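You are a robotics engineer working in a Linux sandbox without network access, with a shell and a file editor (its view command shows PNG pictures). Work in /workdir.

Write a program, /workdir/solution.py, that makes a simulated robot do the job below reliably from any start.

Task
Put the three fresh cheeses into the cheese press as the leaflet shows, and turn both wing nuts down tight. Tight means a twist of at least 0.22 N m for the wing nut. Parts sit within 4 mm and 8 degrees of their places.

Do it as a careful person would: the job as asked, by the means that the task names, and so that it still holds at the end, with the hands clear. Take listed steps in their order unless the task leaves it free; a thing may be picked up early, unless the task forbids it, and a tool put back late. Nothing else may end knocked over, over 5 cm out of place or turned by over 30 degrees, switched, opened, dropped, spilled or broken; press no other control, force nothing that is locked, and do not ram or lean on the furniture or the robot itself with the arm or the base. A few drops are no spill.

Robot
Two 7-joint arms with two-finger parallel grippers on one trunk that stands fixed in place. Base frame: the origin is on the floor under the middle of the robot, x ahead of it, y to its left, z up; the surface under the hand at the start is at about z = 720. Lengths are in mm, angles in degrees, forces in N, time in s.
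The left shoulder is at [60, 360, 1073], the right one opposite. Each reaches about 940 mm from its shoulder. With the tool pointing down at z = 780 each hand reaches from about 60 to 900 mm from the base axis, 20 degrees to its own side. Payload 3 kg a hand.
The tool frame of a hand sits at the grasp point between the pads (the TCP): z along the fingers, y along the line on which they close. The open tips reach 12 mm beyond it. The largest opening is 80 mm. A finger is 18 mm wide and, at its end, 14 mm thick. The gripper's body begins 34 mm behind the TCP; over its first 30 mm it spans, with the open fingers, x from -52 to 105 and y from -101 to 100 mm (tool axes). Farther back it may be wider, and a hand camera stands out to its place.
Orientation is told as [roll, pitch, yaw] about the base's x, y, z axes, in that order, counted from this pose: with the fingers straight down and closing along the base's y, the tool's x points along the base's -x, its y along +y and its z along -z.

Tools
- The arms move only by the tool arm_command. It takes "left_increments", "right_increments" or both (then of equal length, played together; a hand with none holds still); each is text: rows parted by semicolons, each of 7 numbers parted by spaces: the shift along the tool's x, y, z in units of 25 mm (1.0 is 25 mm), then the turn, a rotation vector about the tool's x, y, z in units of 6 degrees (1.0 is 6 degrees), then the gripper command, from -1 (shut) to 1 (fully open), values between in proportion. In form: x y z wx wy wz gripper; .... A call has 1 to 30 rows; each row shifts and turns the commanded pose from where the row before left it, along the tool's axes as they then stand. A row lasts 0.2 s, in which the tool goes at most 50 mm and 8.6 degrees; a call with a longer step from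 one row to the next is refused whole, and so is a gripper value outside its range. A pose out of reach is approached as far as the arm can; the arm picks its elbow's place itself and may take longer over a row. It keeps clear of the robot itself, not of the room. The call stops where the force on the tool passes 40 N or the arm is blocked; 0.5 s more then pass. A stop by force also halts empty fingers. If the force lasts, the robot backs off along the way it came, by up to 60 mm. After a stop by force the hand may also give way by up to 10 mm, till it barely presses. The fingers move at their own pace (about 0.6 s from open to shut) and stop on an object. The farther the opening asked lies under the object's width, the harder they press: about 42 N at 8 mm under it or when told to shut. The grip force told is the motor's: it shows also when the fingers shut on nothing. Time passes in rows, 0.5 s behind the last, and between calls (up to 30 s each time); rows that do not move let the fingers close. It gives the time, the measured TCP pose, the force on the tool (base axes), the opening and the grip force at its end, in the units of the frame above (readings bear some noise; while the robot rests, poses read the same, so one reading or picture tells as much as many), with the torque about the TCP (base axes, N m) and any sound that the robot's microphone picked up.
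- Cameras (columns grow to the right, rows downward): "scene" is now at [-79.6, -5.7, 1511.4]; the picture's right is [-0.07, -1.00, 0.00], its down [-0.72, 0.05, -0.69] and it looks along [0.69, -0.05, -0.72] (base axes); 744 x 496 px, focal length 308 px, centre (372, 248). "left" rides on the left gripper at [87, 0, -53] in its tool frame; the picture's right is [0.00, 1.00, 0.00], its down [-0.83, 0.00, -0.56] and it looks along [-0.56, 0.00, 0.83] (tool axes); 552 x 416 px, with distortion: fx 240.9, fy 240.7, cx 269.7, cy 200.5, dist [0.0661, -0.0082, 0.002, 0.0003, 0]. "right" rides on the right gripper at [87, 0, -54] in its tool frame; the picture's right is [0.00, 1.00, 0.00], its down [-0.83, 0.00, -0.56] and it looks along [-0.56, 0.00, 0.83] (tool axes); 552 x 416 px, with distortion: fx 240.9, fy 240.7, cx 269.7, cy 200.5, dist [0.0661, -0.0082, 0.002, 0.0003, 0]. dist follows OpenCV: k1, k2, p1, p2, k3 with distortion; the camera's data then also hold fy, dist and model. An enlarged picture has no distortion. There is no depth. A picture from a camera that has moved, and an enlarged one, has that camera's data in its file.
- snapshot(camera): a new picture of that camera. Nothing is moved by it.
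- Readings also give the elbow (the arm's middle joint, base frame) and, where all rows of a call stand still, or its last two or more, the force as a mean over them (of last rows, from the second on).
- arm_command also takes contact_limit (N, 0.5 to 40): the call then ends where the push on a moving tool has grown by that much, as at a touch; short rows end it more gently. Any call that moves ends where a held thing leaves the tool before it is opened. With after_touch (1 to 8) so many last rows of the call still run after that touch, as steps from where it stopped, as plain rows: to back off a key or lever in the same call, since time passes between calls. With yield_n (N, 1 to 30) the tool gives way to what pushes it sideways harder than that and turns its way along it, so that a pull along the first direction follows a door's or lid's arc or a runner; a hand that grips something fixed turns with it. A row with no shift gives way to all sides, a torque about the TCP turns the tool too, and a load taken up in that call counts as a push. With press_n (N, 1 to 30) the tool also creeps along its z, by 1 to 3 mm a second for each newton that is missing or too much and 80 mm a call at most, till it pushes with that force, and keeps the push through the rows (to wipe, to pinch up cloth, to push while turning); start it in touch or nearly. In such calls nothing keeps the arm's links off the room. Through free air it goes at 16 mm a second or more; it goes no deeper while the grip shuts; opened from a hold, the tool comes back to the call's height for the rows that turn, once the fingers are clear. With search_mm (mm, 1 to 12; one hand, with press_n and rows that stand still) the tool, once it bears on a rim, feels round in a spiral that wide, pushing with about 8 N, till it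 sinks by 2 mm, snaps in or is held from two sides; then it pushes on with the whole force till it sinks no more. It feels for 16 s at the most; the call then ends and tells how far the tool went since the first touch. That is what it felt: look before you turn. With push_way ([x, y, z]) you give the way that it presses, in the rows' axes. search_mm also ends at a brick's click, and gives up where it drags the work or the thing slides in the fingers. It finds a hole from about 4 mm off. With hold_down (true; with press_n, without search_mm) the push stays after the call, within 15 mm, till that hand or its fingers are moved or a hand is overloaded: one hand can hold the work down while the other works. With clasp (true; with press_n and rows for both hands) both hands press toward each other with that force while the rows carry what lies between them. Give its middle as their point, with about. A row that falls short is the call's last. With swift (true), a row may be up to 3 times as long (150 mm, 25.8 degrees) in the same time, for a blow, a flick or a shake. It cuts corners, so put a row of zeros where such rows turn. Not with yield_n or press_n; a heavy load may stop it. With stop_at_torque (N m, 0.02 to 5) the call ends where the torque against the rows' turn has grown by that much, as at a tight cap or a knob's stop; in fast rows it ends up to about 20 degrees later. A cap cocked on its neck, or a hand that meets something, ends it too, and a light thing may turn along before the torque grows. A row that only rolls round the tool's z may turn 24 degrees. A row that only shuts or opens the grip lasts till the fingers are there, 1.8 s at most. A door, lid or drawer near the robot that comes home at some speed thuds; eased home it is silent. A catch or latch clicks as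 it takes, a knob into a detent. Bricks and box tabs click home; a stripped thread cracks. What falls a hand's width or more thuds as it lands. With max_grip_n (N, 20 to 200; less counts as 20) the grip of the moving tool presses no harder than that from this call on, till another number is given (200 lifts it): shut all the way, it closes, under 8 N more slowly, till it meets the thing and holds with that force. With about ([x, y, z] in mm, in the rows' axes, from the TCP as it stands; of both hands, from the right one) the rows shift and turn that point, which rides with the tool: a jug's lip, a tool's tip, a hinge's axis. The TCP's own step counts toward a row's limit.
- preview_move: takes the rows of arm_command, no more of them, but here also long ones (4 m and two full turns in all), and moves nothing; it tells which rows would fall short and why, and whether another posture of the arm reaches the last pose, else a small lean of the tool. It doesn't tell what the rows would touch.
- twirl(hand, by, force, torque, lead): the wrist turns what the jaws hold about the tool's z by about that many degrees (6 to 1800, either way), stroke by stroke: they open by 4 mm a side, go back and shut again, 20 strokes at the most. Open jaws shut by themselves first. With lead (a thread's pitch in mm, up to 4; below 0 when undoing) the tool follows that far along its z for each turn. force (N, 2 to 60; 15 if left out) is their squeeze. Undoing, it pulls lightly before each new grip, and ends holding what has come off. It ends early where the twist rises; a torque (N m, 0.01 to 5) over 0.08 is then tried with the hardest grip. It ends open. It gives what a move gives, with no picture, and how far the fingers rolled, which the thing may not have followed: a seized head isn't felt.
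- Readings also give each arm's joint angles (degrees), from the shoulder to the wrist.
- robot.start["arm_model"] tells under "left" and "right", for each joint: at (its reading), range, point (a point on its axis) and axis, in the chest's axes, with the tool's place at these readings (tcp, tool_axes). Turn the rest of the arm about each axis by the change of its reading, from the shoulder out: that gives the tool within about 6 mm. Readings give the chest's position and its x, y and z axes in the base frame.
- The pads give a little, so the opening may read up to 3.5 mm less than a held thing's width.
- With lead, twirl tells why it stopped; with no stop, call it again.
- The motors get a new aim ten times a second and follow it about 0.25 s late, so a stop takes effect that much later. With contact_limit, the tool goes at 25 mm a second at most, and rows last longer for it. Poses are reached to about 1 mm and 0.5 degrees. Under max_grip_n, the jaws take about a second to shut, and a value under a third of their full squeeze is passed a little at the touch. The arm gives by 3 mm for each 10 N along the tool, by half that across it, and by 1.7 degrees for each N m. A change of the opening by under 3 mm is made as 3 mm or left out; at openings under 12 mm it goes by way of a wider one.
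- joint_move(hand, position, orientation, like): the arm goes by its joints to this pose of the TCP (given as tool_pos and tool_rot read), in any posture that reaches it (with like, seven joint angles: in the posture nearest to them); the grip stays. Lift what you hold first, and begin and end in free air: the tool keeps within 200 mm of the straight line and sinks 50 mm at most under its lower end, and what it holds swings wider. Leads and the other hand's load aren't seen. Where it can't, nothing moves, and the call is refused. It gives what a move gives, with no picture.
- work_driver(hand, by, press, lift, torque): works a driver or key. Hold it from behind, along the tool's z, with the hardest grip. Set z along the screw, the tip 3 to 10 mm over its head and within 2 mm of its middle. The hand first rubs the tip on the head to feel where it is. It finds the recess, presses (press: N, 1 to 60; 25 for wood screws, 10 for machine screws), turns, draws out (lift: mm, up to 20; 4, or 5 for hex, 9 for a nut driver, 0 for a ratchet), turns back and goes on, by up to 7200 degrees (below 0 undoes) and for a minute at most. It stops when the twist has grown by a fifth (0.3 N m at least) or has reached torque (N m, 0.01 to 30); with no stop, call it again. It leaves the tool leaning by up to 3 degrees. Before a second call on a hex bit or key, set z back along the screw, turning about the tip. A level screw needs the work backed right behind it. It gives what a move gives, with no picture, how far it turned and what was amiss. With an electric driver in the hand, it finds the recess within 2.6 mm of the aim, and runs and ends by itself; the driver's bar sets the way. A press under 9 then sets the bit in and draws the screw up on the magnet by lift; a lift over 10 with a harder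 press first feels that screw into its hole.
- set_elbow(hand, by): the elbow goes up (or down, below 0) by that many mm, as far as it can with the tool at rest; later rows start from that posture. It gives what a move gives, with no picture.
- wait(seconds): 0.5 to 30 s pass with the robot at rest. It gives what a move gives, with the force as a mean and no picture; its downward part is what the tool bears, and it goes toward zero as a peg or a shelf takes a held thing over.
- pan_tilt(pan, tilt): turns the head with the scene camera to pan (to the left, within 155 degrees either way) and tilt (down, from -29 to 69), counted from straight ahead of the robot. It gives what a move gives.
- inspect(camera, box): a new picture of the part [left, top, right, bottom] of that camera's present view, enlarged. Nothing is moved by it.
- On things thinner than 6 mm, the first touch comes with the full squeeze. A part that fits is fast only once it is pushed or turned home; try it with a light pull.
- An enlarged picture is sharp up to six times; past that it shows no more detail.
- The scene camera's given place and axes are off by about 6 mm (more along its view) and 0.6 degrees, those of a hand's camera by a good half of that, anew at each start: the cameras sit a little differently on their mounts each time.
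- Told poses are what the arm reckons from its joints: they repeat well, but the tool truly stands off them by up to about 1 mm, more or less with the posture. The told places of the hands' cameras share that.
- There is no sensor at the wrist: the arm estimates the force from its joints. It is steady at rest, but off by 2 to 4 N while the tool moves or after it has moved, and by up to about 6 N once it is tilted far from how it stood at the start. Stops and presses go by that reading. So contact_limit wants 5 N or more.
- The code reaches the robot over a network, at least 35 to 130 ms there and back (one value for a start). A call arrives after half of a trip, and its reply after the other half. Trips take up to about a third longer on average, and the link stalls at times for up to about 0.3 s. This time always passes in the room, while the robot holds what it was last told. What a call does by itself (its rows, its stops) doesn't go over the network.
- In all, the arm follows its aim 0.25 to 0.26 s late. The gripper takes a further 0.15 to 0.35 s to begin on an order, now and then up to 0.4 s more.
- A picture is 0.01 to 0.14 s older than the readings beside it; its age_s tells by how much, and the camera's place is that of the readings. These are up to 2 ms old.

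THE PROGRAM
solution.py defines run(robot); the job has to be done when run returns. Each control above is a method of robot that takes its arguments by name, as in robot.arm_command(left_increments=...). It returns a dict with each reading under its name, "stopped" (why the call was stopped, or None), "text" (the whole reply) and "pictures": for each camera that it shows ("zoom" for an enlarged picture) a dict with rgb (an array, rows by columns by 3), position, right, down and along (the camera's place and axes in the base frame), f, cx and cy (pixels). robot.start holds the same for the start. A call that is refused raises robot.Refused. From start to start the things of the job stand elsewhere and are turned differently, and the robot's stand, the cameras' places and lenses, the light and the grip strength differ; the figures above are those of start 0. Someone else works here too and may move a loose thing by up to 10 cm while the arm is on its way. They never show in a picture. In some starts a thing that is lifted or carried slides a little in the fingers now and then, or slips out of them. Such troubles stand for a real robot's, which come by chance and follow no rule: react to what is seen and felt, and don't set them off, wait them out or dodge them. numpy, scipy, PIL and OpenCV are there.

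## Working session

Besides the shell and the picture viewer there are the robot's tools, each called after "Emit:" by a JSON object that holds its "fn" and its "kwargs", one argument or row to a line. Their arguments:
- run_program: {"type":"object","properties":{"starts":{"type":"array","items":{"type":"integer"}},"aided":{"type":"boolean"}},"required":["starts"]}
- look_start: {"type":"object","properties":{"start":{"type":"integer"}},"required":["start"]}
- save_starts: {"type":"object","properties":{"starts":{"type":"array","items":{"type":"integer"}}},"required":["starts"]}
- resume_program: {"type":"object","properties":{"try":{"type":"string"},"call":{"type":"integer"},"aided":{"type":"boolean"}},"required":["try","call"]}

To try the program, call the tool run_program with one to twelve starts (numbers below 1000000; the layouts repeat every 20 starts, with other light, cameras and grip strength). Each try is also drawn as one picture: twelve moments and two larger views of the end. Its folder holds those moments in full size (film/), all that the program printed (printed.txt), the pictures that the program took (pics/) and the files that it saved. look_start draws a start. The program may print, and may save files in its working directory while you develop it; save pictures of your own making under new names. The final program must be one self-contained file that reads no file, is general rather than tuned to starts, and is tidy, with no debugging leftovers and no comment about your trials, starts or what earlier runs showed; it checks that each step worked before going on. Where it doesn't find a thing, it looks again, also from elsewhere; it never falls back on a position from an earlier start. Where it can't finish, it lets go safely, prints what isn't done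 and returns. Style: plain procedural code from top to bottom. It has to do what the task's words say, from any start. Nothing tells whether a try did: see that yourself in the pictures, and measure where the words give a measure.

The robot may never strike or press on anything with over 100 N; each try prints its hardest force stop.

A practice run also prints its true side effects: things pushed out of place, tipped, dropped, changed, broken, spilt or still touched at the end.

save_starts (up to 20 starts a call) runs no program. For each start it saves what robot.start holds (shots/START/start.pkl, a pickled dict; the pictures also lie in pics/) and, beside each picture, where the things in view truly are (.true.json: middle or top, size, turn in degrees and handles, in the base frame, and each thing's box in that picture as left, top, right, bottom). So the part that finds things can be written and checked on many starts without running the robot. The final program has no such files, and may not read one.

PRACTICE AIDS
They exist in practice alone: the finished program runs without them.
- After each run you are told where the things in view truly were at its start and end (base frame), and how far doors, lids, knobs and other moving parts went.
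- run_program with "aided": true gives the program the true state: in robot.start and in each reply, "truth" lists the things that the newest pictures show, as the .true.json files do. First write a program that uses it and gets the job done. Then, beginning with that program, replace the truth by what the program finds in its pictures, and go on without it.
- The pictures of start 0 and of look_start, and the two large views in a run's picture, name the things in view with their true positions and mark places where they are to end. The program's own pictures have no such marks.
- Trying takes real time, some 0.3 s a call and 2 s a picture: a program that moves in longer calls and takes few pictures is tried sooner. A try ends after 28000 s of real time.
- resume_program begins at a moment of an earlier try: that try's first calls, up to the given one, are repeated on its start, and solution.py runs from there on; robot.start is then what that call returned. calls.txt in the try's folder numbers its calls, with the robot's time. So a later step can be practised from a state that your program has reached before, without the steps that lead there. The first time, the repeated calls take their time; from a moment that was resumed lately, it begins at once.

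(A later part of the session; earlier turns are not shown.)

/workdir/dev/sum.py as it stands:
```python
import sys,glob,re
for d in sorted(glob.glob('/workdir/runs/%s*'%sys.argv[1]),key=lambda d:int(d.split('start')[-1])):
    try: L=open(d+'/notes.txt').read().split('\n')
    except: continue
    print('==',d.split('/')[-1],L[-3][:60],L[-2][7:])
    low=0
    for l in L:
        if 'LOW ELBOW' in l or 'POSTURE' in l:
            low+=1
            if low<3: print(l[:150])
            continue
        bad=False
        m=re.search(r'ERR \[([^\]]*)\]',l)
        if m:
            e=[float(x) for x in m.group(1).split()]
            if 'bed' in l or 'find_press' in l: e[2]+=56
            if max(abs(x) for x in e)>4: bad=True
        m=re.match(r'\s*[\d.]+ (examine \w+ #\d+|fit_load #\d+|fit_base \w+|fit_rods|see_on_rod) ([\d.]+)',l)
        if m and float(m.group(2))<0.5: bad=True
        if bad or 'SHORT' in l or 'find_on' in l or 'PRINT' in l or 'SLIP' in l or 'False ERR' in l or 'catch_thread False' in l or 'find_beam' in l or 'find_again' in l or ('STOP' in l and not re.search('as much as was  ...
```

Emit:
{"fn": "run_program", "kwargs": {
  "starts": [140,141,142,143,144,145,146,147,148,149,150,151],
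  "aided": true
}}

```text
start 140: the program ran to its end; ended at 1303 s after 790 calls; force stops 0; side effects: none; picture: runs/056_start140/film.png
truly, at the start (base frame, mm): press bed middle [801.0, -42.0, 802.0], turned 88.0 degrees; cheese mould middle [678.0, 165.0, 761.0], turned -90.0 degrees; fresh cheese middle [718.0, -280.0, 752.0], turned -79.0 degrees; wooden follower middle [753.0, 192.0, 751.0], turned -100.0 degrees; cheese mould middle [678.0, 255.0, 761.0], turned -90.0 degrees; fresh cheese middle [817.0, -484.0, 746.0], turned 15.0 degrees; wooden follower middle [831.0, 253.0, 751.0], turned -169.0 degrees; cheese mould middle [612.0, 408.0, 756.0], turned 75.0 degrees; fresh cheese middle [791.0, -363.0, 750.0], turned -157.0 degrees; wooden follower middle [757.0, 399.0, 747.0], turned 70.0 degrees; press beam middle [663.0, -45.0, 751.0], turned -90.0 degrees; wing nut middle [615.0, -334.0, 729.0], turned -179.0 degrees; wing nut middle [674.0, -477.0, 731.0], turned -177.0 degrees; draining board middle [735.0, -45.0, 731.0], turned -90.0 degrees; cheese press leaflet middle [991.0, -237.0, 853.0], turned -86.0 degrees
truly, at the end (base frame, mm): press bed middle [787.0, -39.0, 802.0], turned 90.0 degrees; cheese mould middle [788.0, -118.0, 787.0], turned 164.0 degrees; wooden follower middle [788.0, 39.0, 821.0], turned -144.0 degrees; cheese mould middle [789.0, -38.0, 787.0], turned -77.0 degrees; wooden follower middle [789.0, -38.0, 821.0], turned 159.0 degrees; cheese mould middle [787.0, 39.0, 787.0], turned -20.0 degrees; wooden follower middle [788.0, -117.0, 821.0], turned -51.0 degrees; press beam middle [789.0, -39.0, 851.0], turned -90.0 degrees; wing nut middle [787.0, 89.0, 871.0], turned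 11.0 degrees; wing nut middle [788.0, -167.0, 871.0], turned 28.0 degrees; wrapped cheese middle [595.0, -720.0, 740.0], turned -94.0 degrees; pasta box middle [690.0, -740.0, 750.0], turned -87.0 degrees
start the right nut: the fingers meet something on their way to the nut
The press is filled and both nuts are tight.

start 141: the program ran to its end; ended at 1482 s after 893 calls; force stops 0; side effects: none; picture: runs/056_start141/film.png
truly, at the start (base frame, mm): press bed middle [779.0, 91.0, 802.0], turned -92.0 degrees; cheese mould middle [649.0, 306.0, 761.0], turned -76.0 degrees; fresh cheese middle [631.0, -122.0, 752.0], turned 80.0 degrees; wooden follower middle [743.0, 356.0, 751.0], turned -35.0 degrees; cheese mould middle [605.0, 476.0, 756.0], turned 87.0 degrees; fresh cheese middle [663.0, -193.0, 752.0], turned -92.0 degrees; wooden follower middle [838.0, 381.0, 751.0], turned 0.0 degrees; cheese mould middle [750.0, 481.0, 761.0], turned -75.0 degrees; fresh cheese middle [583.0, -246.0, 745.0], turned 116.0 degrees; wooden follower middle [657.0, 389.0, 751.0], turned 79.0 degrees; press beam middle [657.0, 95.0, 751.0], turned -92.0 degrees; wing nut middle [843.0, -176.0, 729.0], turned 83.0 degrees; wing nut middle [796.0, -307.0, 739.0], turned 77.0 degrees; draining board middle [729.0, 93.0, 731.0], turned -92.0 degrees
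truly, at the end (base frame, mm): press bed middle [781.0, 91.0, 802.0], turned -93.0 degrees; cheese mould middle [777.0, 15.0, 787.0], turned -79.0 degrees; wooden follower middle [785.0, 170.0, 821.0], turned 150.0 degrees; cheese mould middle [785.0, 169.0, 787.0], turned -30.0 degrees; wooden follower middle [782.0, 91.0, 821.0], turned -51.0 degrees; cheese mould middle [782.0, 91.0, 787.0], turned -80.0 degrees; wooden follower middle [778.0, 14.0, 821.0], turned 68.0 degrees; press beam middle [781.0, 92.0, 851.0], turned -93.0 degrees; wing nut middle [774.0, -37.0, 870.0], turned -123.0 degrees; wing nut middle [788.0, 219.0, 871.0], turned 163.0 degrees; wrapped cheese middle [595.0, -620.0, 740.0], turned -94.0 degrees; pasta box middle [690.0, -640.0, 750.0], turned -87.0 degrees
put the middle mould in: the mould has slipped out of the left hand
put the right cheese in: the cheese has slipped out of the left hand
put the left follower in: the follower has slipped out of the left hand
start the right nut: the nut has slipped out of the left hand
The press is filled and both nuts are tight.

start 142: the program ran to its end; ended at 1345 s after 834 calls; force stops 0; side effects: none; picture: runs/056_start142/film.png
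truly, at the start (base frame, mm): press bed middle [769.0, -72.0, 802.0], turned -88.0 degrees; cheese mould middle [669.0, 162.0, 761.0], turned 19.0 degrees; fresh cheese middle [629.0, -332.0, 752.0], turned -170.0 degrees; wooden follower middle [774.0, 121.0, 751.0], turned -3.0 degrees; cheese mould middle [840.0, 321.0, 757.0], turned 6.0 degrees; fresh cheese middle [722.0, -363.0, 752.0], turned -86.0 degrees; wooden follower middle [645.0, 378.0, 741.0], turned 26.0 degrees; cheese mould middle [671.0, 259.0, 761.0], turned 164.0 degrees; fresh cheese middle [797.0, -290.0, 750.0], turned 97.0 degrees; wooden follower middle [777.0, 242.0, 751.0], turned -14.0 degrees; press beam middle [647.0, -76.0, 751.0], turned -88.0 degrees; wing nut middle [822.0, -394.0, 739.0], turned 162.0 degrees; wing nut middle [825.0, -467.0, 739.0], turned -120.0 degrees; draining board middle [719.0, -74.0, 731.0], turned -88.0 degrees
truly, at the end (base frame, mm): press bed middle [768.0, -71.0, 802.0], turned -89.0 degrees; cheese mould middle [771.0, -148.0, 787.0], turned -85.0 degrees; wooden follower middle [769.0, -70.0, 821.0], turned -2.0 degrees; cheese mould middle [769.0, -71.0, 787.0], turned -38.0 degrees; wooden follower middle [771.0, -148.0, 821.0], turned -115.0 degrees; cheese mould middle [767.0, 8.0, 787.0], turned 90.0 degrees; fresh cheese middle [767.0, -72.0, 780.0], turned 171.0 degrees; wooden follower middle [767.0, 8.0, 821.0], turned 46.0 degrees; press beam middle [768.0, -70.0, 851.0], turned -89.0 degrees; wing nut middle [771.0, -198.0, 871.0], turned -89.0 degrees; wing nut middle [765.0, 57.0, 871.0], turned 110.0 degrees; wrapped cheese middle [595.0, -720.0, 740.0], turned -94.0 degrees; pasta box middle [690.0, -740.0, 750.0], turned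 -87.0 degrees
start the right nut: the nut has slipped out of the right hand
start the left nut: the fingers meet something on their way to the nut
The press is filled and both nuts are tight.

start 143: the program ran to its end; ended at 1222 s after 737 calls; force stops 0; side effects: none; picture: runs/056_start143/film.png
truly, at the start (base frame, mm): press bed middle [754.0, 44.0, 802.0], turned -90.0 degrees; cheese mould middle [680.0, 249.0, 761.0], turned 92.0 degrees; fresh cheese middle [583.0, -173.0, 747.0], turned -98.0 degrees; wooden follower middle [825.0, 262.0, 749.0], turned 115.0 degrees; cheese mould middle [648.0, 343.0, 761.0], turned -90.0 degrees; fresh cheese middle [719.0, -164.0, 750.0], turned -61.0 degrees; wooden follower middle [840.0, 364.0, 746.0], turned 159.0 degrees; cheese mould middle [574.0, 440.0, 757.0], turned 48.0 degrees; fresh cheese middle [654.0, -357.0, 752.0], turned 58.0 degrees; wooden follower middle [582.0, 246.0, 749.0], turned 84.0 degrees; press beam middle [632.0, 43.0, 751.0], turned -90.0 degrees; wing nut middle [802.0, -165.0, 739.0], turned 125.0 degrees; wing nut middle [832.0, -350.0, 729.0], turned -102.0 degrees; draining board middle [704.0, 43.0, 731.0], turned -90.0 degrees
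truly, at the end (base frame, mm): press bed middle [756.0, 43.0, 802.0], turned -91.0 degrees; cheese mould middle [757.0, 43.0, 787.0], turned 95.0 degrees; wooden follower middle [757.0, 43.0, 821.0], turned 71.0 degrees; cheese mould middle [755.0, -35.0, 787.0], turned -45.0 degrees; fresh cheese middle [756.0, 42.0, 780.0], turned -75.0 degrees; wooden follower middle [758.0, 121.0, 821.0], turned -142.0 degrees; cheese mould middle [757.0, 121.0, 787.0], turned -56.0 degrees; wooden follower middle [755.0, -36.0, 821.0], turned 174.0 degrees; press beam middle [756.0, 43.0, 851.0], turned -91.0 degrees; wing nut middle [753.0, -85.0, 871.0], turned 23.0 degrees; wing nut middle [758.0, 171.0, 871.0], turned 119.0 degrees; wrapped cheese middle [595.0, -620.0, 740.0], turned -94.0 degrees; pasta box middle [690.0, -640.0, 750.0], turned -87.0 degrees
The press is filled and both nuts are tight.

start 144: the program ran to its end; ended at 1424 s after 868 calls; force stops 0; side effects: none; picture: runs/056_start144/film.png
truly, at the start (base frame, mm): press bed middle [820.0, -90.0, 802.0], turned -90.0 degrees; cheese mould middle [699.0, 136.0, 761.0], turned -179.0 degrees; fresh cheese middle [700.0, -286.0, 752.0], turned 36.0 degrees; wooden follower middle [638.0, 38.0, 746.0], turned -2.0 degrees; cheese mould middle [795.0, 159.0, 761.0], turned 125.0 degrees; fresh cheese middle [798.0, -530.0, 746.0], turned -32.0 degrees; wooden follower middle [901.0, 153.0, 747.0], turned -51.0 degrees; cheese mould middle [745.0, 359.0, 756.0], turned 12.0 degrees; fresh cheese middle [712.0, -369.0, 752.0], turned 22.0 degrees; wooden follower middle [832.0, 345.0, 748.0], turned 34.0 degrees; press beam middle [698.0, -90.0, 751.0], turned -90.0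 degrees; wing nut middle [636.0, -504.0, 729.0], turned 95.0 degrees; wing nut middle [783.0, -363.0, 739.0], turned 16.0 degrees; draining board middle [770.0, -90.0, 731.0], turned -90.0 degrees
truly, at the end (base frame, mm): press bed middle [779.0, -71.0, 802.0], turned -86.0 degrees; cheese mould middle [783.0, -148.0, 787.0], turned 140.0 degrees; fresh cheese middle [783.0, -148.0, 780.0], turned 48.0 degrees; wooden follower middle [782.0, -148.0, 821.0], turned -43.0 degrees; cheese mould middle [780.0, -71.0, 787.0], turned 146.0 degrees; wooden follower middle [780.0, -71.0, 821.0], turned -48.0 degrees; cheese mould middle [774.0, 7.0, 787.0], turned -74.0 degrees; wooden follower middle [774.0, 6.0, 821.0], turned -49.0 degrees; press beam middle [780.0, -71.0, 851.0], turned -86.0 degrees; wing nut middle [771.0, 57.0, 871.0], turned 125.0 degrees; wing nut middle [787.0, -199.0, 871.0], turned -44.0 degrees; wrapped cheese middle [645.0, -770.0, 740.0], turned -94.0 degrees
put the beam on: a beam is not where it was
The press is filled and both nuts are tight.

start 145: the program ran to its end; ended at 1319 s after 803 calls; force stops 0; side effects: none; picture: runs/056_start145/film.png
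truly, at the start (base frame, mm): press bed middle [747.0, -42.0, 802.0], turned -93.0 degrees; cheese mould middle [835.0, 272.0, 759.0], turned -139.0 degrees; fresh cheese middle [763.0, -240.0, 750.0], turned -154.0 degrees; wooden follower middle [754.0, 148.0, 751.0], turned 98.0 degrees; cheese mould middle [690.0, 264.0, 761.0], turned -93.0 degrees; fresh cheese middle [727.0, -488.0, 745.0], turned -39.0 degrees; wooden follower middle [834.0, 171.0, 747.0], turned 81.0 degrees; cheese mould middle [578.0, 356.0, 756.0], turned -19.0 degrees; fresh cheese middle [662.0, -328.0, 752.0], turned 179.0 degrees; wooden follower middle [749.0, 396.0, 748.0], turned 26.0 degrees; press beam middle [625.0, -36.0, 751.0], turned -93.0 degrees; wing nut middle [662.0, -405.0, 741.0], turned 69.0 degrees; wing nut middle [804.0, -356.0, 729.0], turned -171.0 degrees; draining board middle [697.0, -39.0, 731.0], turned -93.0 degrees
truly, at the end (base frame, mm): press bed middle [748.0, -43.0, 802.0], turned -93.0 degrees; cheese mould middle [749.0, -42.0, 787.0], turned 177.0 degrees; fresh cheese middle [748.0, -43.0, 780.0], turned -162.0 degrees; wooden follower middle [751.0, 34.0, 821.0], turned -172.0 degrees; cheese mould middle [745.0, -121.0, 787.0], turned -72.0 degrees; wooden follower middle [749.0, -41.0, 821.0], turned 47.0 degrees; cheese mould middle [751.0, 34.0, 787.0], turned -119.0 degrees; wooden follower middle [746.0, -121.0, 821.0], turned -80.0 degrees; press beam middle [748.0, -42.0, 851.0], turned -92.0 degrees; wing nut middle [754.0, 85.0, 871.0], turned -154.0 degrees; wing nut middle [742.0, -171.0, 870.0], turned -166.0 degrees; wrapped cheese middle [595.0, -720.0, 740.0], turned -94.0 degrees; pasta box middle [690.0, -740.0,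 750.0], turned -87.0 degrees
tighten the nuts: the nut is not seen on its rod
The press is filled and both nuts are tight.

start 146: the program ran to its end; ended at 1361 s after 818 calls; force stops 0; side effects: none; picture: runs/056_start146/film.png
truly, at the start (base frame, mm): press bed middle [772.0, 47.0, 802.0], turned -90.0 degrees; cheese mould middle [584.0, 151.0, 756.0], turned -1.0 degrees; fresh cheese middle [791.0, -292.0, 750.0], turned 109.0 degrees; wooden follower middle [756.0, 332.0, 751.0], turned -85.0 degrees; cheese mould middle [668.0, 348.0, 761.0], turned -90.0 degrees; fresh cheese middle [585.0, -195.0, 745.0], turned 141.0 degrees; wooden follower middle [851.0, 357.0, 747.0], turned 130.0 degrees; cheese mould middle [649.0, 469.0, 761.0], turned 114.0 degrees; fresh cheese middle [587.0, -330.0, 745.0], turned -2.0 degrees; wooden follower middle [780.0, 464.0, 751.0], turned 169.0 degrees; press beam middle [650.0, 48.0, 751.0], turned -90.0 degrees; wing nut middle [793.0, -396.0, 729.0], turned -26.0 degrees; wing nut middle [603.0, -267.0, 729.0], turned 125.0 degrees; draining board middle [722.0, 48.0, 731.0], turned -90.0 degrees
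truly, at the end (base frame, mm): press bed middle [770.0, 49.0, 802.0], turned -92.0 degrees; cheese mould middle [771.0, 49.0, 787.0], turned 25.0 degrees; fresh cheese middle [772.0, 48.0, 780.0], turned 133.0 degrees; wooden follower middle [767.0, -29.0, 821.0], turned -83.0 degrees; cheese mould middle [774.0, 127.0, 787.0], turned 175.0 degrees; fresh cheese middle [774.0, 127.0, 780.0], turned 171.0 degrees; wooden follower middle [772.0, 50.0, 821.0], turned 84.0 degrees; cheese mould middle [766.0, -29.0, 787.0], turned 97.0 degrees; wooden follower middle [774.0, 127.0, 821.0], turned 138.0 degrees; press beam middle [770.0, 50.0, 851.0], turned -92.0 degrees; wing nut middle [765.0, -78.0, 871.0], turned -60.0 degrees; wing nut middle [775.0, 177.0, 870.0], turned 14.0 degrees; wrapped cheese middle [595.0, -620.0, 740.0], turned -94.0 degrees; pasta box middle [690.0, -640.0, 750.0], turned -87.0 degrees
The press is filled and both nuts are tight.

start 147: the program ran to its end; ended at 1419 s after 816 calls; force stops 0; side effects: none; picture: runs/056_start147/film.png
truly, at the start (base frame, mm): press bed middle [758.0, -12.0, 802.0], turned -97.0 degrees; cheese mould middle [641.0, 159.0, 761.0], turned -176.0 degrees; fresh cheese middle [587.0, -248.0, 746.0], turned 179.0 degrees; wooden follower middle [848.0, 266.0, 747.0], turned -82.0 degrees; cheese mould middle [592.0, 256.0, 758.0], turned -177.0 degrees; fresh cheese middle [811.0, -410.0, 750.0], turned 138.0 degrees; wooden follower middle [854.0, 383.0, 741.0], turned -86.0 degrees; cheese mould middle [681.0, 394.0, 756.0], turned -138.0 degrees; fresh cheese middle [709.0, -338.0, 752.0], turned -88.0 degrees; wooden follower middle [757.0, 193.0, 751.0], turned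 -133.0 degrees; press beam middle [643.0, -55.0, 751.0], turned -91.0 degrees; wing nut middle [712.0, -485.0, 731.0], turned 157.0 degrees; wing nut middle [718.0, -274.0, 738.0], turned 86.0 degrees; draining board middle [715.0, -56.0, 731.0], turned -91.0 degrees; cheese press leaflet middle [975.0, -119.0, 853.0], turned -96.0 degrees
truly, at the end (base frame, mm): press bed middle [759.0, -12.0, 802.0], turned -97.0 degrees; cheese mould middle [749.0, -88.0, 787.0], turned 147.0 degrees; wooden follower middle [760.0, -14.0, 821.0], turned -125.0 degrees; cheese mould middle [760.0, -13.0, 787.0], turned 163.0 degrees; wooden follower middle [769.0, 65.0, 821.0], turned -33.0 degrees; cheese mould middle [770.0, 66.0, 787.0], turned 129.0 degrees; wooden follower middle [748.0, -87.0, 821.0], turned -139.0 degrees; press beam middle [760.0, -12.0, 851.0], turned -97.0 degrees; wing nut middle [742.0, -139.0, 871.0], turned -171.0 degrees; wing nut middle [775.0, 115.0, 871.0], turned -31.0 degrees; wrapped cheese middle [595.0, -720.0, 740.0], turned -94.0 degrees; pasta box middle [690.0, -740.0, 750.0], turned -87.0 degrees
put the middle mould in: a mould is not where it was
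The press is filled and both nuts are tight.

start 148: the program ran to its end; ended at 1183 s after 757 calls; force stops 0; side effects: none; picture: runs/056_start148/film.png
truly, at the start (base frame, mm): press bed middle [782.0, -21.0, 802.0], turned -89.0 degrees; cheese mould middle [858.0, 398.0, 756.0], turned -2.0 degrees; fresh cheese middle [635.0, -350.0, 752.0], turned -55.0 degrees; wooden follower middle [646.0, 185.0, 751.0], turned 118.0 degrees; cheese mould middle [863.0, 180.0, 756.0], turned 71.0 degrees; fresh cheese middle [800.0, -272.0, 750.0], turned 12.0 degrees; wooden follower middle [775.0, 279.0, 751.0], turned -89.0 degrees; cheese mould middle [683.0, 385.0, 761.0], turned -126.0 degrees; fresh cheese middle [816.0, -467.0, 745.0], turned 16.0 degrees; wooden follower middle [641.0, 268.0, 751.0], turned -59.0 degrees; press beam middle [660.0, -23.0, 751.0], turned -89.0 degrees; wing nut middle [705.0, -378.0, 741.0], turned 115.0 degrees; wing nut middle [711.0, -306.0, 741.0], turned -52.0 degrees; draining board middle [732.0, -22.0, 731.0], turned -89.0 degrees
truly, at the end (base frame, mm): press bed middle [781.0, -20.0, 802.0], turned -89.0 degrees; cheese mould middle [781.0, 57.0, 787.0], turned 25.0 degrees; wooden follower middle [783.0, -97.0, 821.0], turned 29.0 degrees; cheese mould middle [782.0, -21.0, 787.0], turned 36.0 degrees; fresh cheese middle [781.0, 58.0, 780.0], turned 27.0 degrees; wooden follower middle [782.0, -21.0, 821.0], turned -87.0 degrees; cheese mould middle [783.0, -98.0, 787.0], turned -107.0 degrees; wooden follower middle [780.0, 57.0, 821.0], turned -119.0 degrees; press beam middle [781.0, -21.0, 851.0], turned -89.0 degrees; wing nut middle [782.0, -148.0, 871.0], turned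 3.0 degrees; wing nut middle [780.0, 108.0, 870.0], turned 114.0 degrees; wrapped cheese middle [595.0, -720.0, 740.0], turned -94.0 degrees; pasta box middle [690.0, -740.0, 750.0], turned -87.0 degrees
put the left follower in: a follower is not where it was
The press is filled and both nuts are tight.

start 149: the program ran to its end; ended at 1363 s after 821 calls; force stops 1, the hardest at 40 N; side effects: none; picture: runs/056_start149/film.png
truly, at the start (base frame, mm): press bed middle [749.0, -53.0, 802.0], turned 86.0 degrees; cheese mould middle [709.0, 364.0, 761.0], turned -85.0 degrees; fresh cheese middle [674.0, -487.0, 745.0], turned -160.0 degrees; wooden follower middle [751.0, 258.0, 751.0], turned -18.0 degrees; cheese mould middle [581.0, 387.0, 756.0], turned -75.0 degrees; fresh cheese middle [589.0, -319.0, 745.0], turned -75.0 degrees; wooden follower middle [854.0, 177.0, 746.0], turned -87.0 degrees; cheese mould middle [622.0, 258.0, 761.0], turned -60.0 degrees; fresh cheese middle [729.0, -335.0, 751.0], turned -161.0 degrees; wooden follower middle [856.0, 348.0, 746.0], turned -162.0 degrees; press beam middle [648.0, -40.0, 751.0], turned -90.0 degrees; wing nut middle [773.0, -454.0, 739.0], turned 175.0 degrees; wing nut middle [825.0, -399.0, 739.0], turned -129.0 degrees; draining board middle [720.0, -40.0, 731.0], turned -90.0 degrees
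truly, at the end (base frame, mm): press bed middle [746.0, -52.0, 802.0], turned 85.0 degrees; cheese mould middle [740.0, -130.0, 787.0], turned -62.0 degrees; wooden follower middle [740.0, -130.0, 821.0], turned -18.0 degrees; cheese mould middle [755.0, 25.0, 787.0], turned -179.0 degrees; wooden follower middle [749.0, -51.0, 821.0], turned -152.0 degrees; cheese mould middle [748.0, -51.0, 787.0], turned -51.0 degrees; wooden follower middle [755.0, 24.0, 821.0], turned -123.0 degrees; press beam middle [747.0, -52.0, 851.0], turned -95.0 degrees; wing nut middle [758.0, 75.0, 871.0], turned -14.0 degrees; wing nut middle [735.0, -180.0, 871.0], turned 89.0 degrees; wrapped cheese middle [595.0, -720.0, 740.0], turned -94.0 degrees; pasta box middle [690.0, -740.0, 750.0], turned -87.0 degrees
put the middle mould in: a mould is not where it was
The press is filled and both nuts are tight.

start 150: the program ran to its end; ended at 1391 s after 877 calls; force stops 0; side effects: none; picture: runs/056_start150/film.png
truly, at the start (base frame, mm): press bed middle [816.0, -109.0, 802.0], turned -92.0 degrees; cheese mould middle [779.0, 199.0, 761.0], turned 3.0 degrees; fresh cheese middle [754.0, -328.0, 752.0], turned -89.0 degrees; wooden follower middle [693.0, 200.0, 751.0], turned -7.0 degrees; cheese mould middle [910.0, 147.0, 756.0], turned 178.0 degrees; fresh cheese middle [745.0, -417.0, 752.0], turned -172.0 degrees; wooden follower middle [908.0, 293.0, 747.0], turned 21.0 degrees; cheese mould middle [721.0, 316.0, 761.0], turned 26.0 degrees; fresh cheese middle [665.0, -461.0, 752.0], turned 169.0 degrees; wooden follower middle [639.0, 122.0, 746.0], turned -4.0 degrees; press beam middle [694.0, -105.0, 751.0], turned -92.0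 degrees; wing nut middle [674.0, -549.0, 729.0], turned -46.0 degrees; wing nut middle [849.0, -306.0, 739.0], turned -40.0 degrees; draining board middle [766.0, -107.0, 731.0], turned -92.0 degrees
truly, at the end (base frame, mm): press bed middle [793.0, -83.0, 802.0], turned -85.0 degrees; cheese mould middle [787.0, -6.0, 787.0], turned 87.0 degrees; wooden follower middle [787.0, -6.0, 821.0], turned -2.0 degrees; cheese mould middle [794.0, -82.0, 787.0], turned -128.0 degrees; wooden follower middle [794.0, -81.0, 821.0], turned 25.0 degrees; cheese mould middle [798.0, -160.0, 787.0], turned -33.0 degrees; wooden follower middle [799.0, -159.0, 821.0], turned 43.0 degrees; press beam middle [793.0, -82.0, 851.0], turned -85.0 degrees; wing nut middle [804.0, -210.0, 870.0], turned -136.0 degrees; wing nut middle [782.0, 45.0, 871.0], turned -111.0 degrees; wrapped cheese middle [645.0, -770.0, 740.0], turned -94.0 degrees
The press is filled and both nuts are tight.

start 151: the program ran to its end; ended at 1262 s after 791 calls; force stops 0; side effects: none; picture: runs/056_start151/film.png
truly, at the start (base frame, mm): press bed middle [760.0, -58.0, 802.0], turned -89.0 degrees; cheese mould middle [652.0, 150.0, 761.0], turned -89.0 degrees; fresh cheese middle [775.0, -367.0, 750.0], turned 157.0 degrees; wooden follower middle [731.0, 168.0, 751.0], turned 94.0 degrees; cheese mould middle [582.0, 243.0, 758.0], turned -42.0 degrees; fresh cheese middle [713.0, -287.0, 751.0], turned 10.0 degrees; wooden follower middle [843.0, 240.0, 746.0], turned -17.0 degrees; cheese mould middle [635.0, 378.0, 758.0], turned 99.0 degrees; fresh cheese middle [642.0, -461.0, 752.0], turned 101.0 degrees; wooden follower middle [836.0, 327.0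, 747.0], turned -90.0 degrees; press beam middle [638.0, -60.0, 751.0], turned -89.0 degrees; wing nut middle [835.0, -285.0, 729.0], turned -154.0 degrees; wing nut middle [716.0, -478.0, 738.0], turned -39.0 degrees; draining board middle [710.0, -59.0, 731.0], turned -89.0 degrees; cheese press leaflet middle [1044.0, -146.0, 853.0], turned -77.0 degrees
truly, at the end (base frame, mm): press bed middle [758.0, -59.0, 802.0], turned -90.0 degrees; cheese mould middle [758.0, -137.0, 787.0], turned -119.0 degrees; fresh cheese middle [756.0, -59.0, 780.0], turned -178.0 degrees; wooden follower middle [758.0, -137.0, 821.0], turned 109.0 degrees; cheese mould middle [757.0, -59.0, 787.0], turned -85.0 degrees; fresh cheese middle [757.0, 18.0, 780.0], turned 31.0 degrees; wooden follower middle [757.0, -59.0, 821.0], turned -57.0 degrees; cheese mould middle [757.0, 19.0, 787.0], turned 10.0 degrees; wooden follower middle [757.0, 19.0, 820.0], turned -28.0 degrees; press beam middle [758.0, -60.0, 851.0], turned -89.0 degrees; wing nut middle [758.0, 69.0, 870.0], turned -52.0 degrees; wing nut middle [759.0, -187.0, 871.0], turned 2.0 degrees; wrapped cheese middle [595.0, -720.0, 740.0], turned -94.0 degrees; pasta box middle [690.0, -740.0, 750.0], turned -87.0 degrees
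The press is filled and both nuts are tight.
```

```bash
cd /workdir; python3 dev/sum.py 056; for s in 140 141 142 143 144 145 146 147 148 149 150 151; do echo == $s; grep -E "feel_for|none" runs/056_start$s/notes.txt | head -8; done
```

```text
== 056_start140 1302.9 cpu 110 calls 790 pics 149 real 2383
 631.0 PRINT start the right nut: the fingers meet something on their way to the nut
 642.5 find_again nut missing []
1302.9 PRINT The press is filled and both nuts are tight.
== 056_start141 1482.0 cpu 143 calls 893 pics 166 real 2569
 239.5   SLIP left mould rows 34 from [750. 482. 807.] at [666. 190. 808.] to [780.  91. 823.] F 25.3 
 239.5 PRINT put the middle mould in: the mould has slipped out of the left hand
 253.7 find_again mould missing []
 309.6 PRINT put the right cheese in: the cheese has slipped out of the left hand
 310.1   SLIP left None rows 25 from [ 633. -121.  795.] at [ 633. -120.  799.] to [ 430.  500. 1020.] F 0.0 
 325.0 find_again cheese missing []
 418.4 fit_load #66 0.48 d [ 0.8  0.5 -0.1] [ 1.5 -1.6 -0. ] ERR [ 0.6 -0.4  1.2] tilt 2.0/0
 536.2   SLIP left follower rows 24 from [743. 358. 790.] at [703. 171. 866.] to [781. 168. 862.] F 28.3 
 536.2 PRINT put the left follower in: the follower has slipped out of the left hand
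 547.5 find_again follower missing []
 777.2   SLIP left nut rows 36 from [573. -12. 768.] at [580. -62. 759.] to [ 592. -160.  753.] F 28.5 
 777.2 PRINT start the right nut: the nut has slipped out of the left hand
 792.9 find_again nut missing []
 863.9   POSTURE left [-133.   51.  118.  147.  -47.   71.   16.] [430.5, 499.5, 1022.6]
 864.7   POSTURE left [-133.   51.  118.  147.  -47.   71.   16.] [430.6, 499.1, 1022.6]
1482.0 PRINT The press is filled and both nuts are tight.
== 056_start142 1345.3 cpu 118 calls 834 pics 153 real 2528
 597.0 examine nut #100 0.49 d [ 0.2 -0.3 -0. ] [ 0.2 -0.1  0.2] ERR [1.3 1.  1.7] tilt 89.7/90
 607.8   SLIP right nut rows 5 from [ 832. -465.  756.] at [ 832. -465.  782.] to [ 832. -465.  781.] F 25.9 
 607.8 PRINT start the right nut: the nut has slipped out of the right hand
 620.5 find_again nut missing []
 716.9   POSTURE right [ 121.   29. -143.  150.   21.   55.  -38.] [428.7, -500.5, 1019.1]
 717.6   POSTURE right [ 121.   29. -143.  150.   21.   55.  -37.] [429.7, -500.2, 1020.6]
 900.8 PRINT start the left nut: the fingers meet something on their way to the nut
 915.0 find_again nut missing []
1076.4   STOP arm_command stopped in row 1 (left hand): it sank and bears again, or is held from two sides; the commanded pose is now th
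1345.3 PRINT The press is filled and both nuts are tight.
== 056_start143 1222.0 cpu 99 calls 737 pics 137 real 2293
 683.0   POSTURE right [ 121.   29. -142.  150.   21.   56.  -37.] [429.1, -499.5, 1021.2]
 683.8   POSTURE right [ 121.   29. -142.  150.   21.   56.  -37.] [429.2, -499.4, 1021.1]
1222.0 PRINT The press is filled and both nuts are tight.
== 056_start144 1423.8 cpu 132 calls 868 pics 164 real 2610
 128.5 fit_load #25 0.58 d [-0.2 -0.3  7.2] [-1.9 -0.   0.4] ERR [ 0.1 -0.9  6.6] tilt 1.8/0
 136.3 fit_load #27 0.52 d [1.8 4.4 6.5] [-8.7  0.2  2.3] ERR [ 1.3  5.  13.2] tilt 9.1/1
 579.5 fit_base mould 0.41 d [0. 0. 0.] [ 0. -0. -0.] ERR [ 0.2  0.8 -0. ] tilt 0.0/0
 583.4 fit_base mould 0.49 d [0. 0. 0.] [ 0. -0. -0.] ERR [ 0.2  0.8 -0. ] tilt 0.0/0
 601.5 PRINT put the beam on: a beam is not where it was
 647.4 find_beam 0.54 ERR [-1.6 -0.5 -0.5] tilt 0.0/0
 682.2   POSTURE left [-139.   43.  121.  148.  -40.   65.   10.] [432.3, 500.4, 1019.8]
 683.8   POSTURE left [-139.   43.  121.  148.  -40.   65.   10.] [432.3, 500.5, 1019.8]
1023.6 examine nut #144 0.61 d [-2.4  1.3 -9.7] [-24.6 -24.9 -86.2] ERR [ 2.   0.9 -4.6] tilt 1.4/0
1049.0 examine nut #146 0.68 d [ 1.  -0.9  0. ] [-0.  -0.   0.6] ERR [ 2.9  0.  -4.5] tilt 1.3/0
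1050.7 examine nut #147 0.58 d [1.  0.4 0. ] [-0.  -0.  -0.3] ERR [ 3.9  0.4 -4.5] tilt 1.3/0
1131.4   STOP arm_command stopped in row 1 (left hand): it sank and bears again, or is held from two sides; the commanded pose is now th
1423.8 PRINT The press is filled and both nuts are tight.
== 056_start145 1319.2 cpu 105 calls 803 pics 150 real 2496
1240.0 PRINT tighten the nuts: the nut is not seen on its rod
1319.2 PRINT The press is filled and both nuts are tight.
== 056_start146 1360.5 cpu 106 calls 818 pics 148 real 2532
 742.6   POSTURE left [-137.   46.  120.  148.  -43.   67.   13.] [429.2, 500.3, 1019.6]
 743.4   POSTURE left [-137.   46.  120.  148.  -43.   67.   13.] [429.3, 500.2, 1019.8]
1360.5 PRINT The press is filled and both nuts are tight.
== 056_start147 1418.7 cpu 112 calls 816 pics 149 real 2489
 245.0 PRINT put the middle mould in: a mould is not where it was
 259.2 find_again mould missing []
 750.7   POSTURE right [ 119.   29. -141.  150.   22.   56.  -38.] [429.4, -501.0, 1018.2]
 751.5   POSTURE right [ 119.   29. -141.  150.   22.   56.  -38.] [429.4, -500.9, 1019.6]
 823.9   STOP arm_command stopped in row 1 (right hand): it sank and bears again, or is held from two sides; the commanded pose is now t
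1418.7 PRINT The press is filled and both nuts are tight.
== 056_start148 1183.2 cpu 106 calls 757 pics 144 real 2245
 439.7 PRINT put the left follower in: a follower is not where it was
 450.9 find_again follower missing []
1183.2 PRINT The press is filled and both nuts are tight.
== 056_start149 1362.9 cpu 110 calls 821 pics 151 real 2496
 165.4   STOP arm_command stopped in row 13 (left hand): the force on the tool passed its limit at 40 N (the readings are from after the
 236.0 PRINT put the middle mould in: a mould is not where it was
 246.7 find_again mould missing []
 702.8   POSTURE right [ 121.   30. -142.  150.   22.   56.  -38.] [427.5, -499.5, 1021.7]
 705.2   POSTURE right [ 121.   30. -142.  150.   22.   56.  -38.] [427.8, -499.1, 1021.6]
1362.9 PRINT The press is filled and both nuts are tight.
== 056_start150 1390.7 cpu 120 calls 877 pics 164 real 2507
 227.8   POSTURE left [-144.   39.  126.  148.  -35.   62.    7.] [429.8, 499.1, 1021.6]
 228.5   POSTURE left [-144.   39.  126.  148.  -35.   63.    7.] [429.9, 499.0, 1021.6]
1390.7 PRINT The press is filled and both nuts are tight.
== 056_start151 1261.8 cpu 105 calls 791 pics 146 real 2365
1261.8 PRINT The press is filled and both nuts are tight.
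== 140
 603.7 choose []->('bed', 0) none cpu 77
 611.3 choose nut->('bed', 0) none cpu 78
 642.5 choose []->('bed', 0) none cpu 84
 651.0 choose nut->('bed', 0) none cpu 85
 835.6 choose []->('bed', 0) none cpu 94
 844.4 choose nut->('bed', 0) none cpu 94
 844.4 choose nut->('board', 0) none cpu 97
 876.4 feel_for_edge d [-1.1 -0. ] now [734.2 -43.7] true [[735.0, -45.0]]
== 141
 674.5 choose []->('bed', 0) none cpu 92
 691.2 choose nut->('bed', 0) none cpu 93
 691.2 choose nut->('board', 0) none cpu 95
 691.2 choose nut->('board', 81) none cpu 96
 748.7 choose nut->('bed', 0) none cpu 102
 748.7 choose nut->('board', 0) none cpu 105
 792.9 choose []->('bed', 0) none cpu 109
 802.9 choose nut->('bed', 0) none cpu 110
== 142
 577.4 choose []->('bed', 0) none cpu 75
 586.8 choose nut->('bed', 0) none cpu 76
 586.8 choose nut->('board', 0) none cpu 76
 620.5 choose []->('bed', 0) none cpu 79
 632.0 choose nut->('bed', 0) none cpu 80
 632.0 choose nut->('board', 0) none cpu 83
 664.8 feel_for_edge d [-1. -0.] now [717.9 -72.2] true []
 678.0 choose nut->('bed', 0) none cpu 85
== 143
 489.2 choose []->('mould', 0) none cpu 68
 577.9 choose []->('bed', 0) none cpu 74
 601.4 choose nut->('bed', 0) none cpu 75
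 601.4 choose nut->('board', 0) none cpu 76
 635.3 feel_for_edge d [-0.9 -0. ] now [704.6  43.5] true [[704.0, 43.0]]
 646.8 choose nut->('bed', 0) none cpu 79
 836.4 choose []->('bed', 0) none cpu 88
 853.3 choose nut->('bed', 0) none cpu 89
== 144
 593.9 choose beam->('bed', 0) none cpu 86
 593.9 choose beam->('bed', 0) none cpu 86
 647.4 choose beam->('bed', 0) none cpu 93
 647.4 choose beam->('bed', 0) none cpu 93
 726.8 choose []->('bed', 0) none cpu 97
 734.0 choose nut->('bed', 0) none cpu 98
 734.0 choose nut->('board', 0) none cpu 100
 766.4 feel_for_edge d [1.2 0. ] now [769.5 -90. ] true [[770.0, -90.0]]
== 145
 565.6 choose []->('bed', 0) none cpu 74
 575.7 choose nut->('bed', 0) none cpu 75
 575.7 choose nut->('board', 0) none cpu 76
 610.0 feel_for_edge d [ 0.4 -0. ] now [699.  -39.5] true [[697.0, -39.0]]
 624.2 choose nut->('bed', 0) none cpu 79
 780.3 choose []->('bed', 0) none cpu 87
 789.0 choose nut->('bed', 0) none cpu 88
 789.0 choose nut->('board', 0) none cpu 91
== 146
 615.8 choose []->('bed', 0) none cpu 77
 635.8 choose nut->('bed', 0) none cpu 78
 635.8 choose nut->('board', 0) none cpu 79
 672.0 feel_for_edge d [-0.3 -0. ] now [721.   47.4] true []
 683.8 choose nut->('bed', 0) none cpu 82
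 894.1 choose []->('bed', 0) none cpu 91
 903.0 choose nut->('bed', 0) none cpu 92
 903.0 choose nut->('board', 0) none cpu 93
== 147
 651.9 choose []->('bed', 0) none cpu 77
 660.0 choose nut->('bed', 0) none cpu 78
 660.0 choose nut->('board', 0) none cpu 81
 701.0 feel_for_edge d [ 0.2 -0. ] now [715.4 -56.8] true [[715.0, -56.0]]
 712.4 choose nut->('bed', 0) none cpu 85
 913.6 choose []->('bed', 0) none cpu 94
 923.3 choose nut->('bed', 0) none cpu 95
 923.3 choose nut->('board', 0) none cpu 97
== 148
 571.2 choose []->('bed', 0) none cpu 74
 578.5 choose nut->('bed', 0) none cpu 75
 578.5 choose nut->('board', 0) none cpu 78
 611.9 feel_for_edge d [-0.7 -0. ] now [732.3 -21.4] true [[732.0, -22.0]]
 622.7 choose nut->('bed', 0) none cpu 80
 783.9 choose []->('bed', 0) none cpu 89
 793.1 choose nut->('bed', 0) none cpu 89
 793.1 choose nut->('board', 0) none cpu 92
== 149
 600.9 choose []->('bed', 0) none cpu 78
 611.1 choose nut->('bed', 0) none cpu 79
 611.1 choose nut->('board', 0) none cpu 81
 649.2 feel_for_edge d [-1.  0.] now [720.  -39.8] true [[720.0, -40.0]]
 663.6 choose nut->('bed', 0) none cpu 83
 871.0 choose []->('bed', 0) none cpu 92
 880.4 choose nut->('bed', 0) none cpu 93
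 880.4 choose nut->('board', 0) none cpu 96
== 150
 166.9 choose mould->('bed', 0) none cpu 40
 181.6 choose mould->('bed', 0) none cpu 42
 318.3 choose mould->('bed', 0) none cpu 55
 328.0 choose mould->('bed', 0) none cpu 56
 731.7 choose []->('bed', 0) none cpu 90
 739.7 choose nut->('bed', 0) none cpu 91
 739.7 choose nut->('board', 0) none cpu 93
 774.3 feel_for_edge d [ 0.8 -0. ] now [ 766. -107.] true [[766.0, -107.0]]
== 151
 586.2 choose []->('bed', 0) none cpu 75
 593.8 choose nut->('bed', 0) none cpu 76
 593.8 choose nut->('board', 0) none cpu 78
 628.1 feel_for_edge d [0.3 0. ] now [709.  -60.3] true [[710.0, -59.0]]
 639.1 choose nut->('bed', 0) none cpu 81
 798.8 choose []->('bed', 0) none cpu 90
 815.4 choose nut->('bed', 0) none cpu 91
 815.4 choose nut->('board', 0) none cpu 91
```

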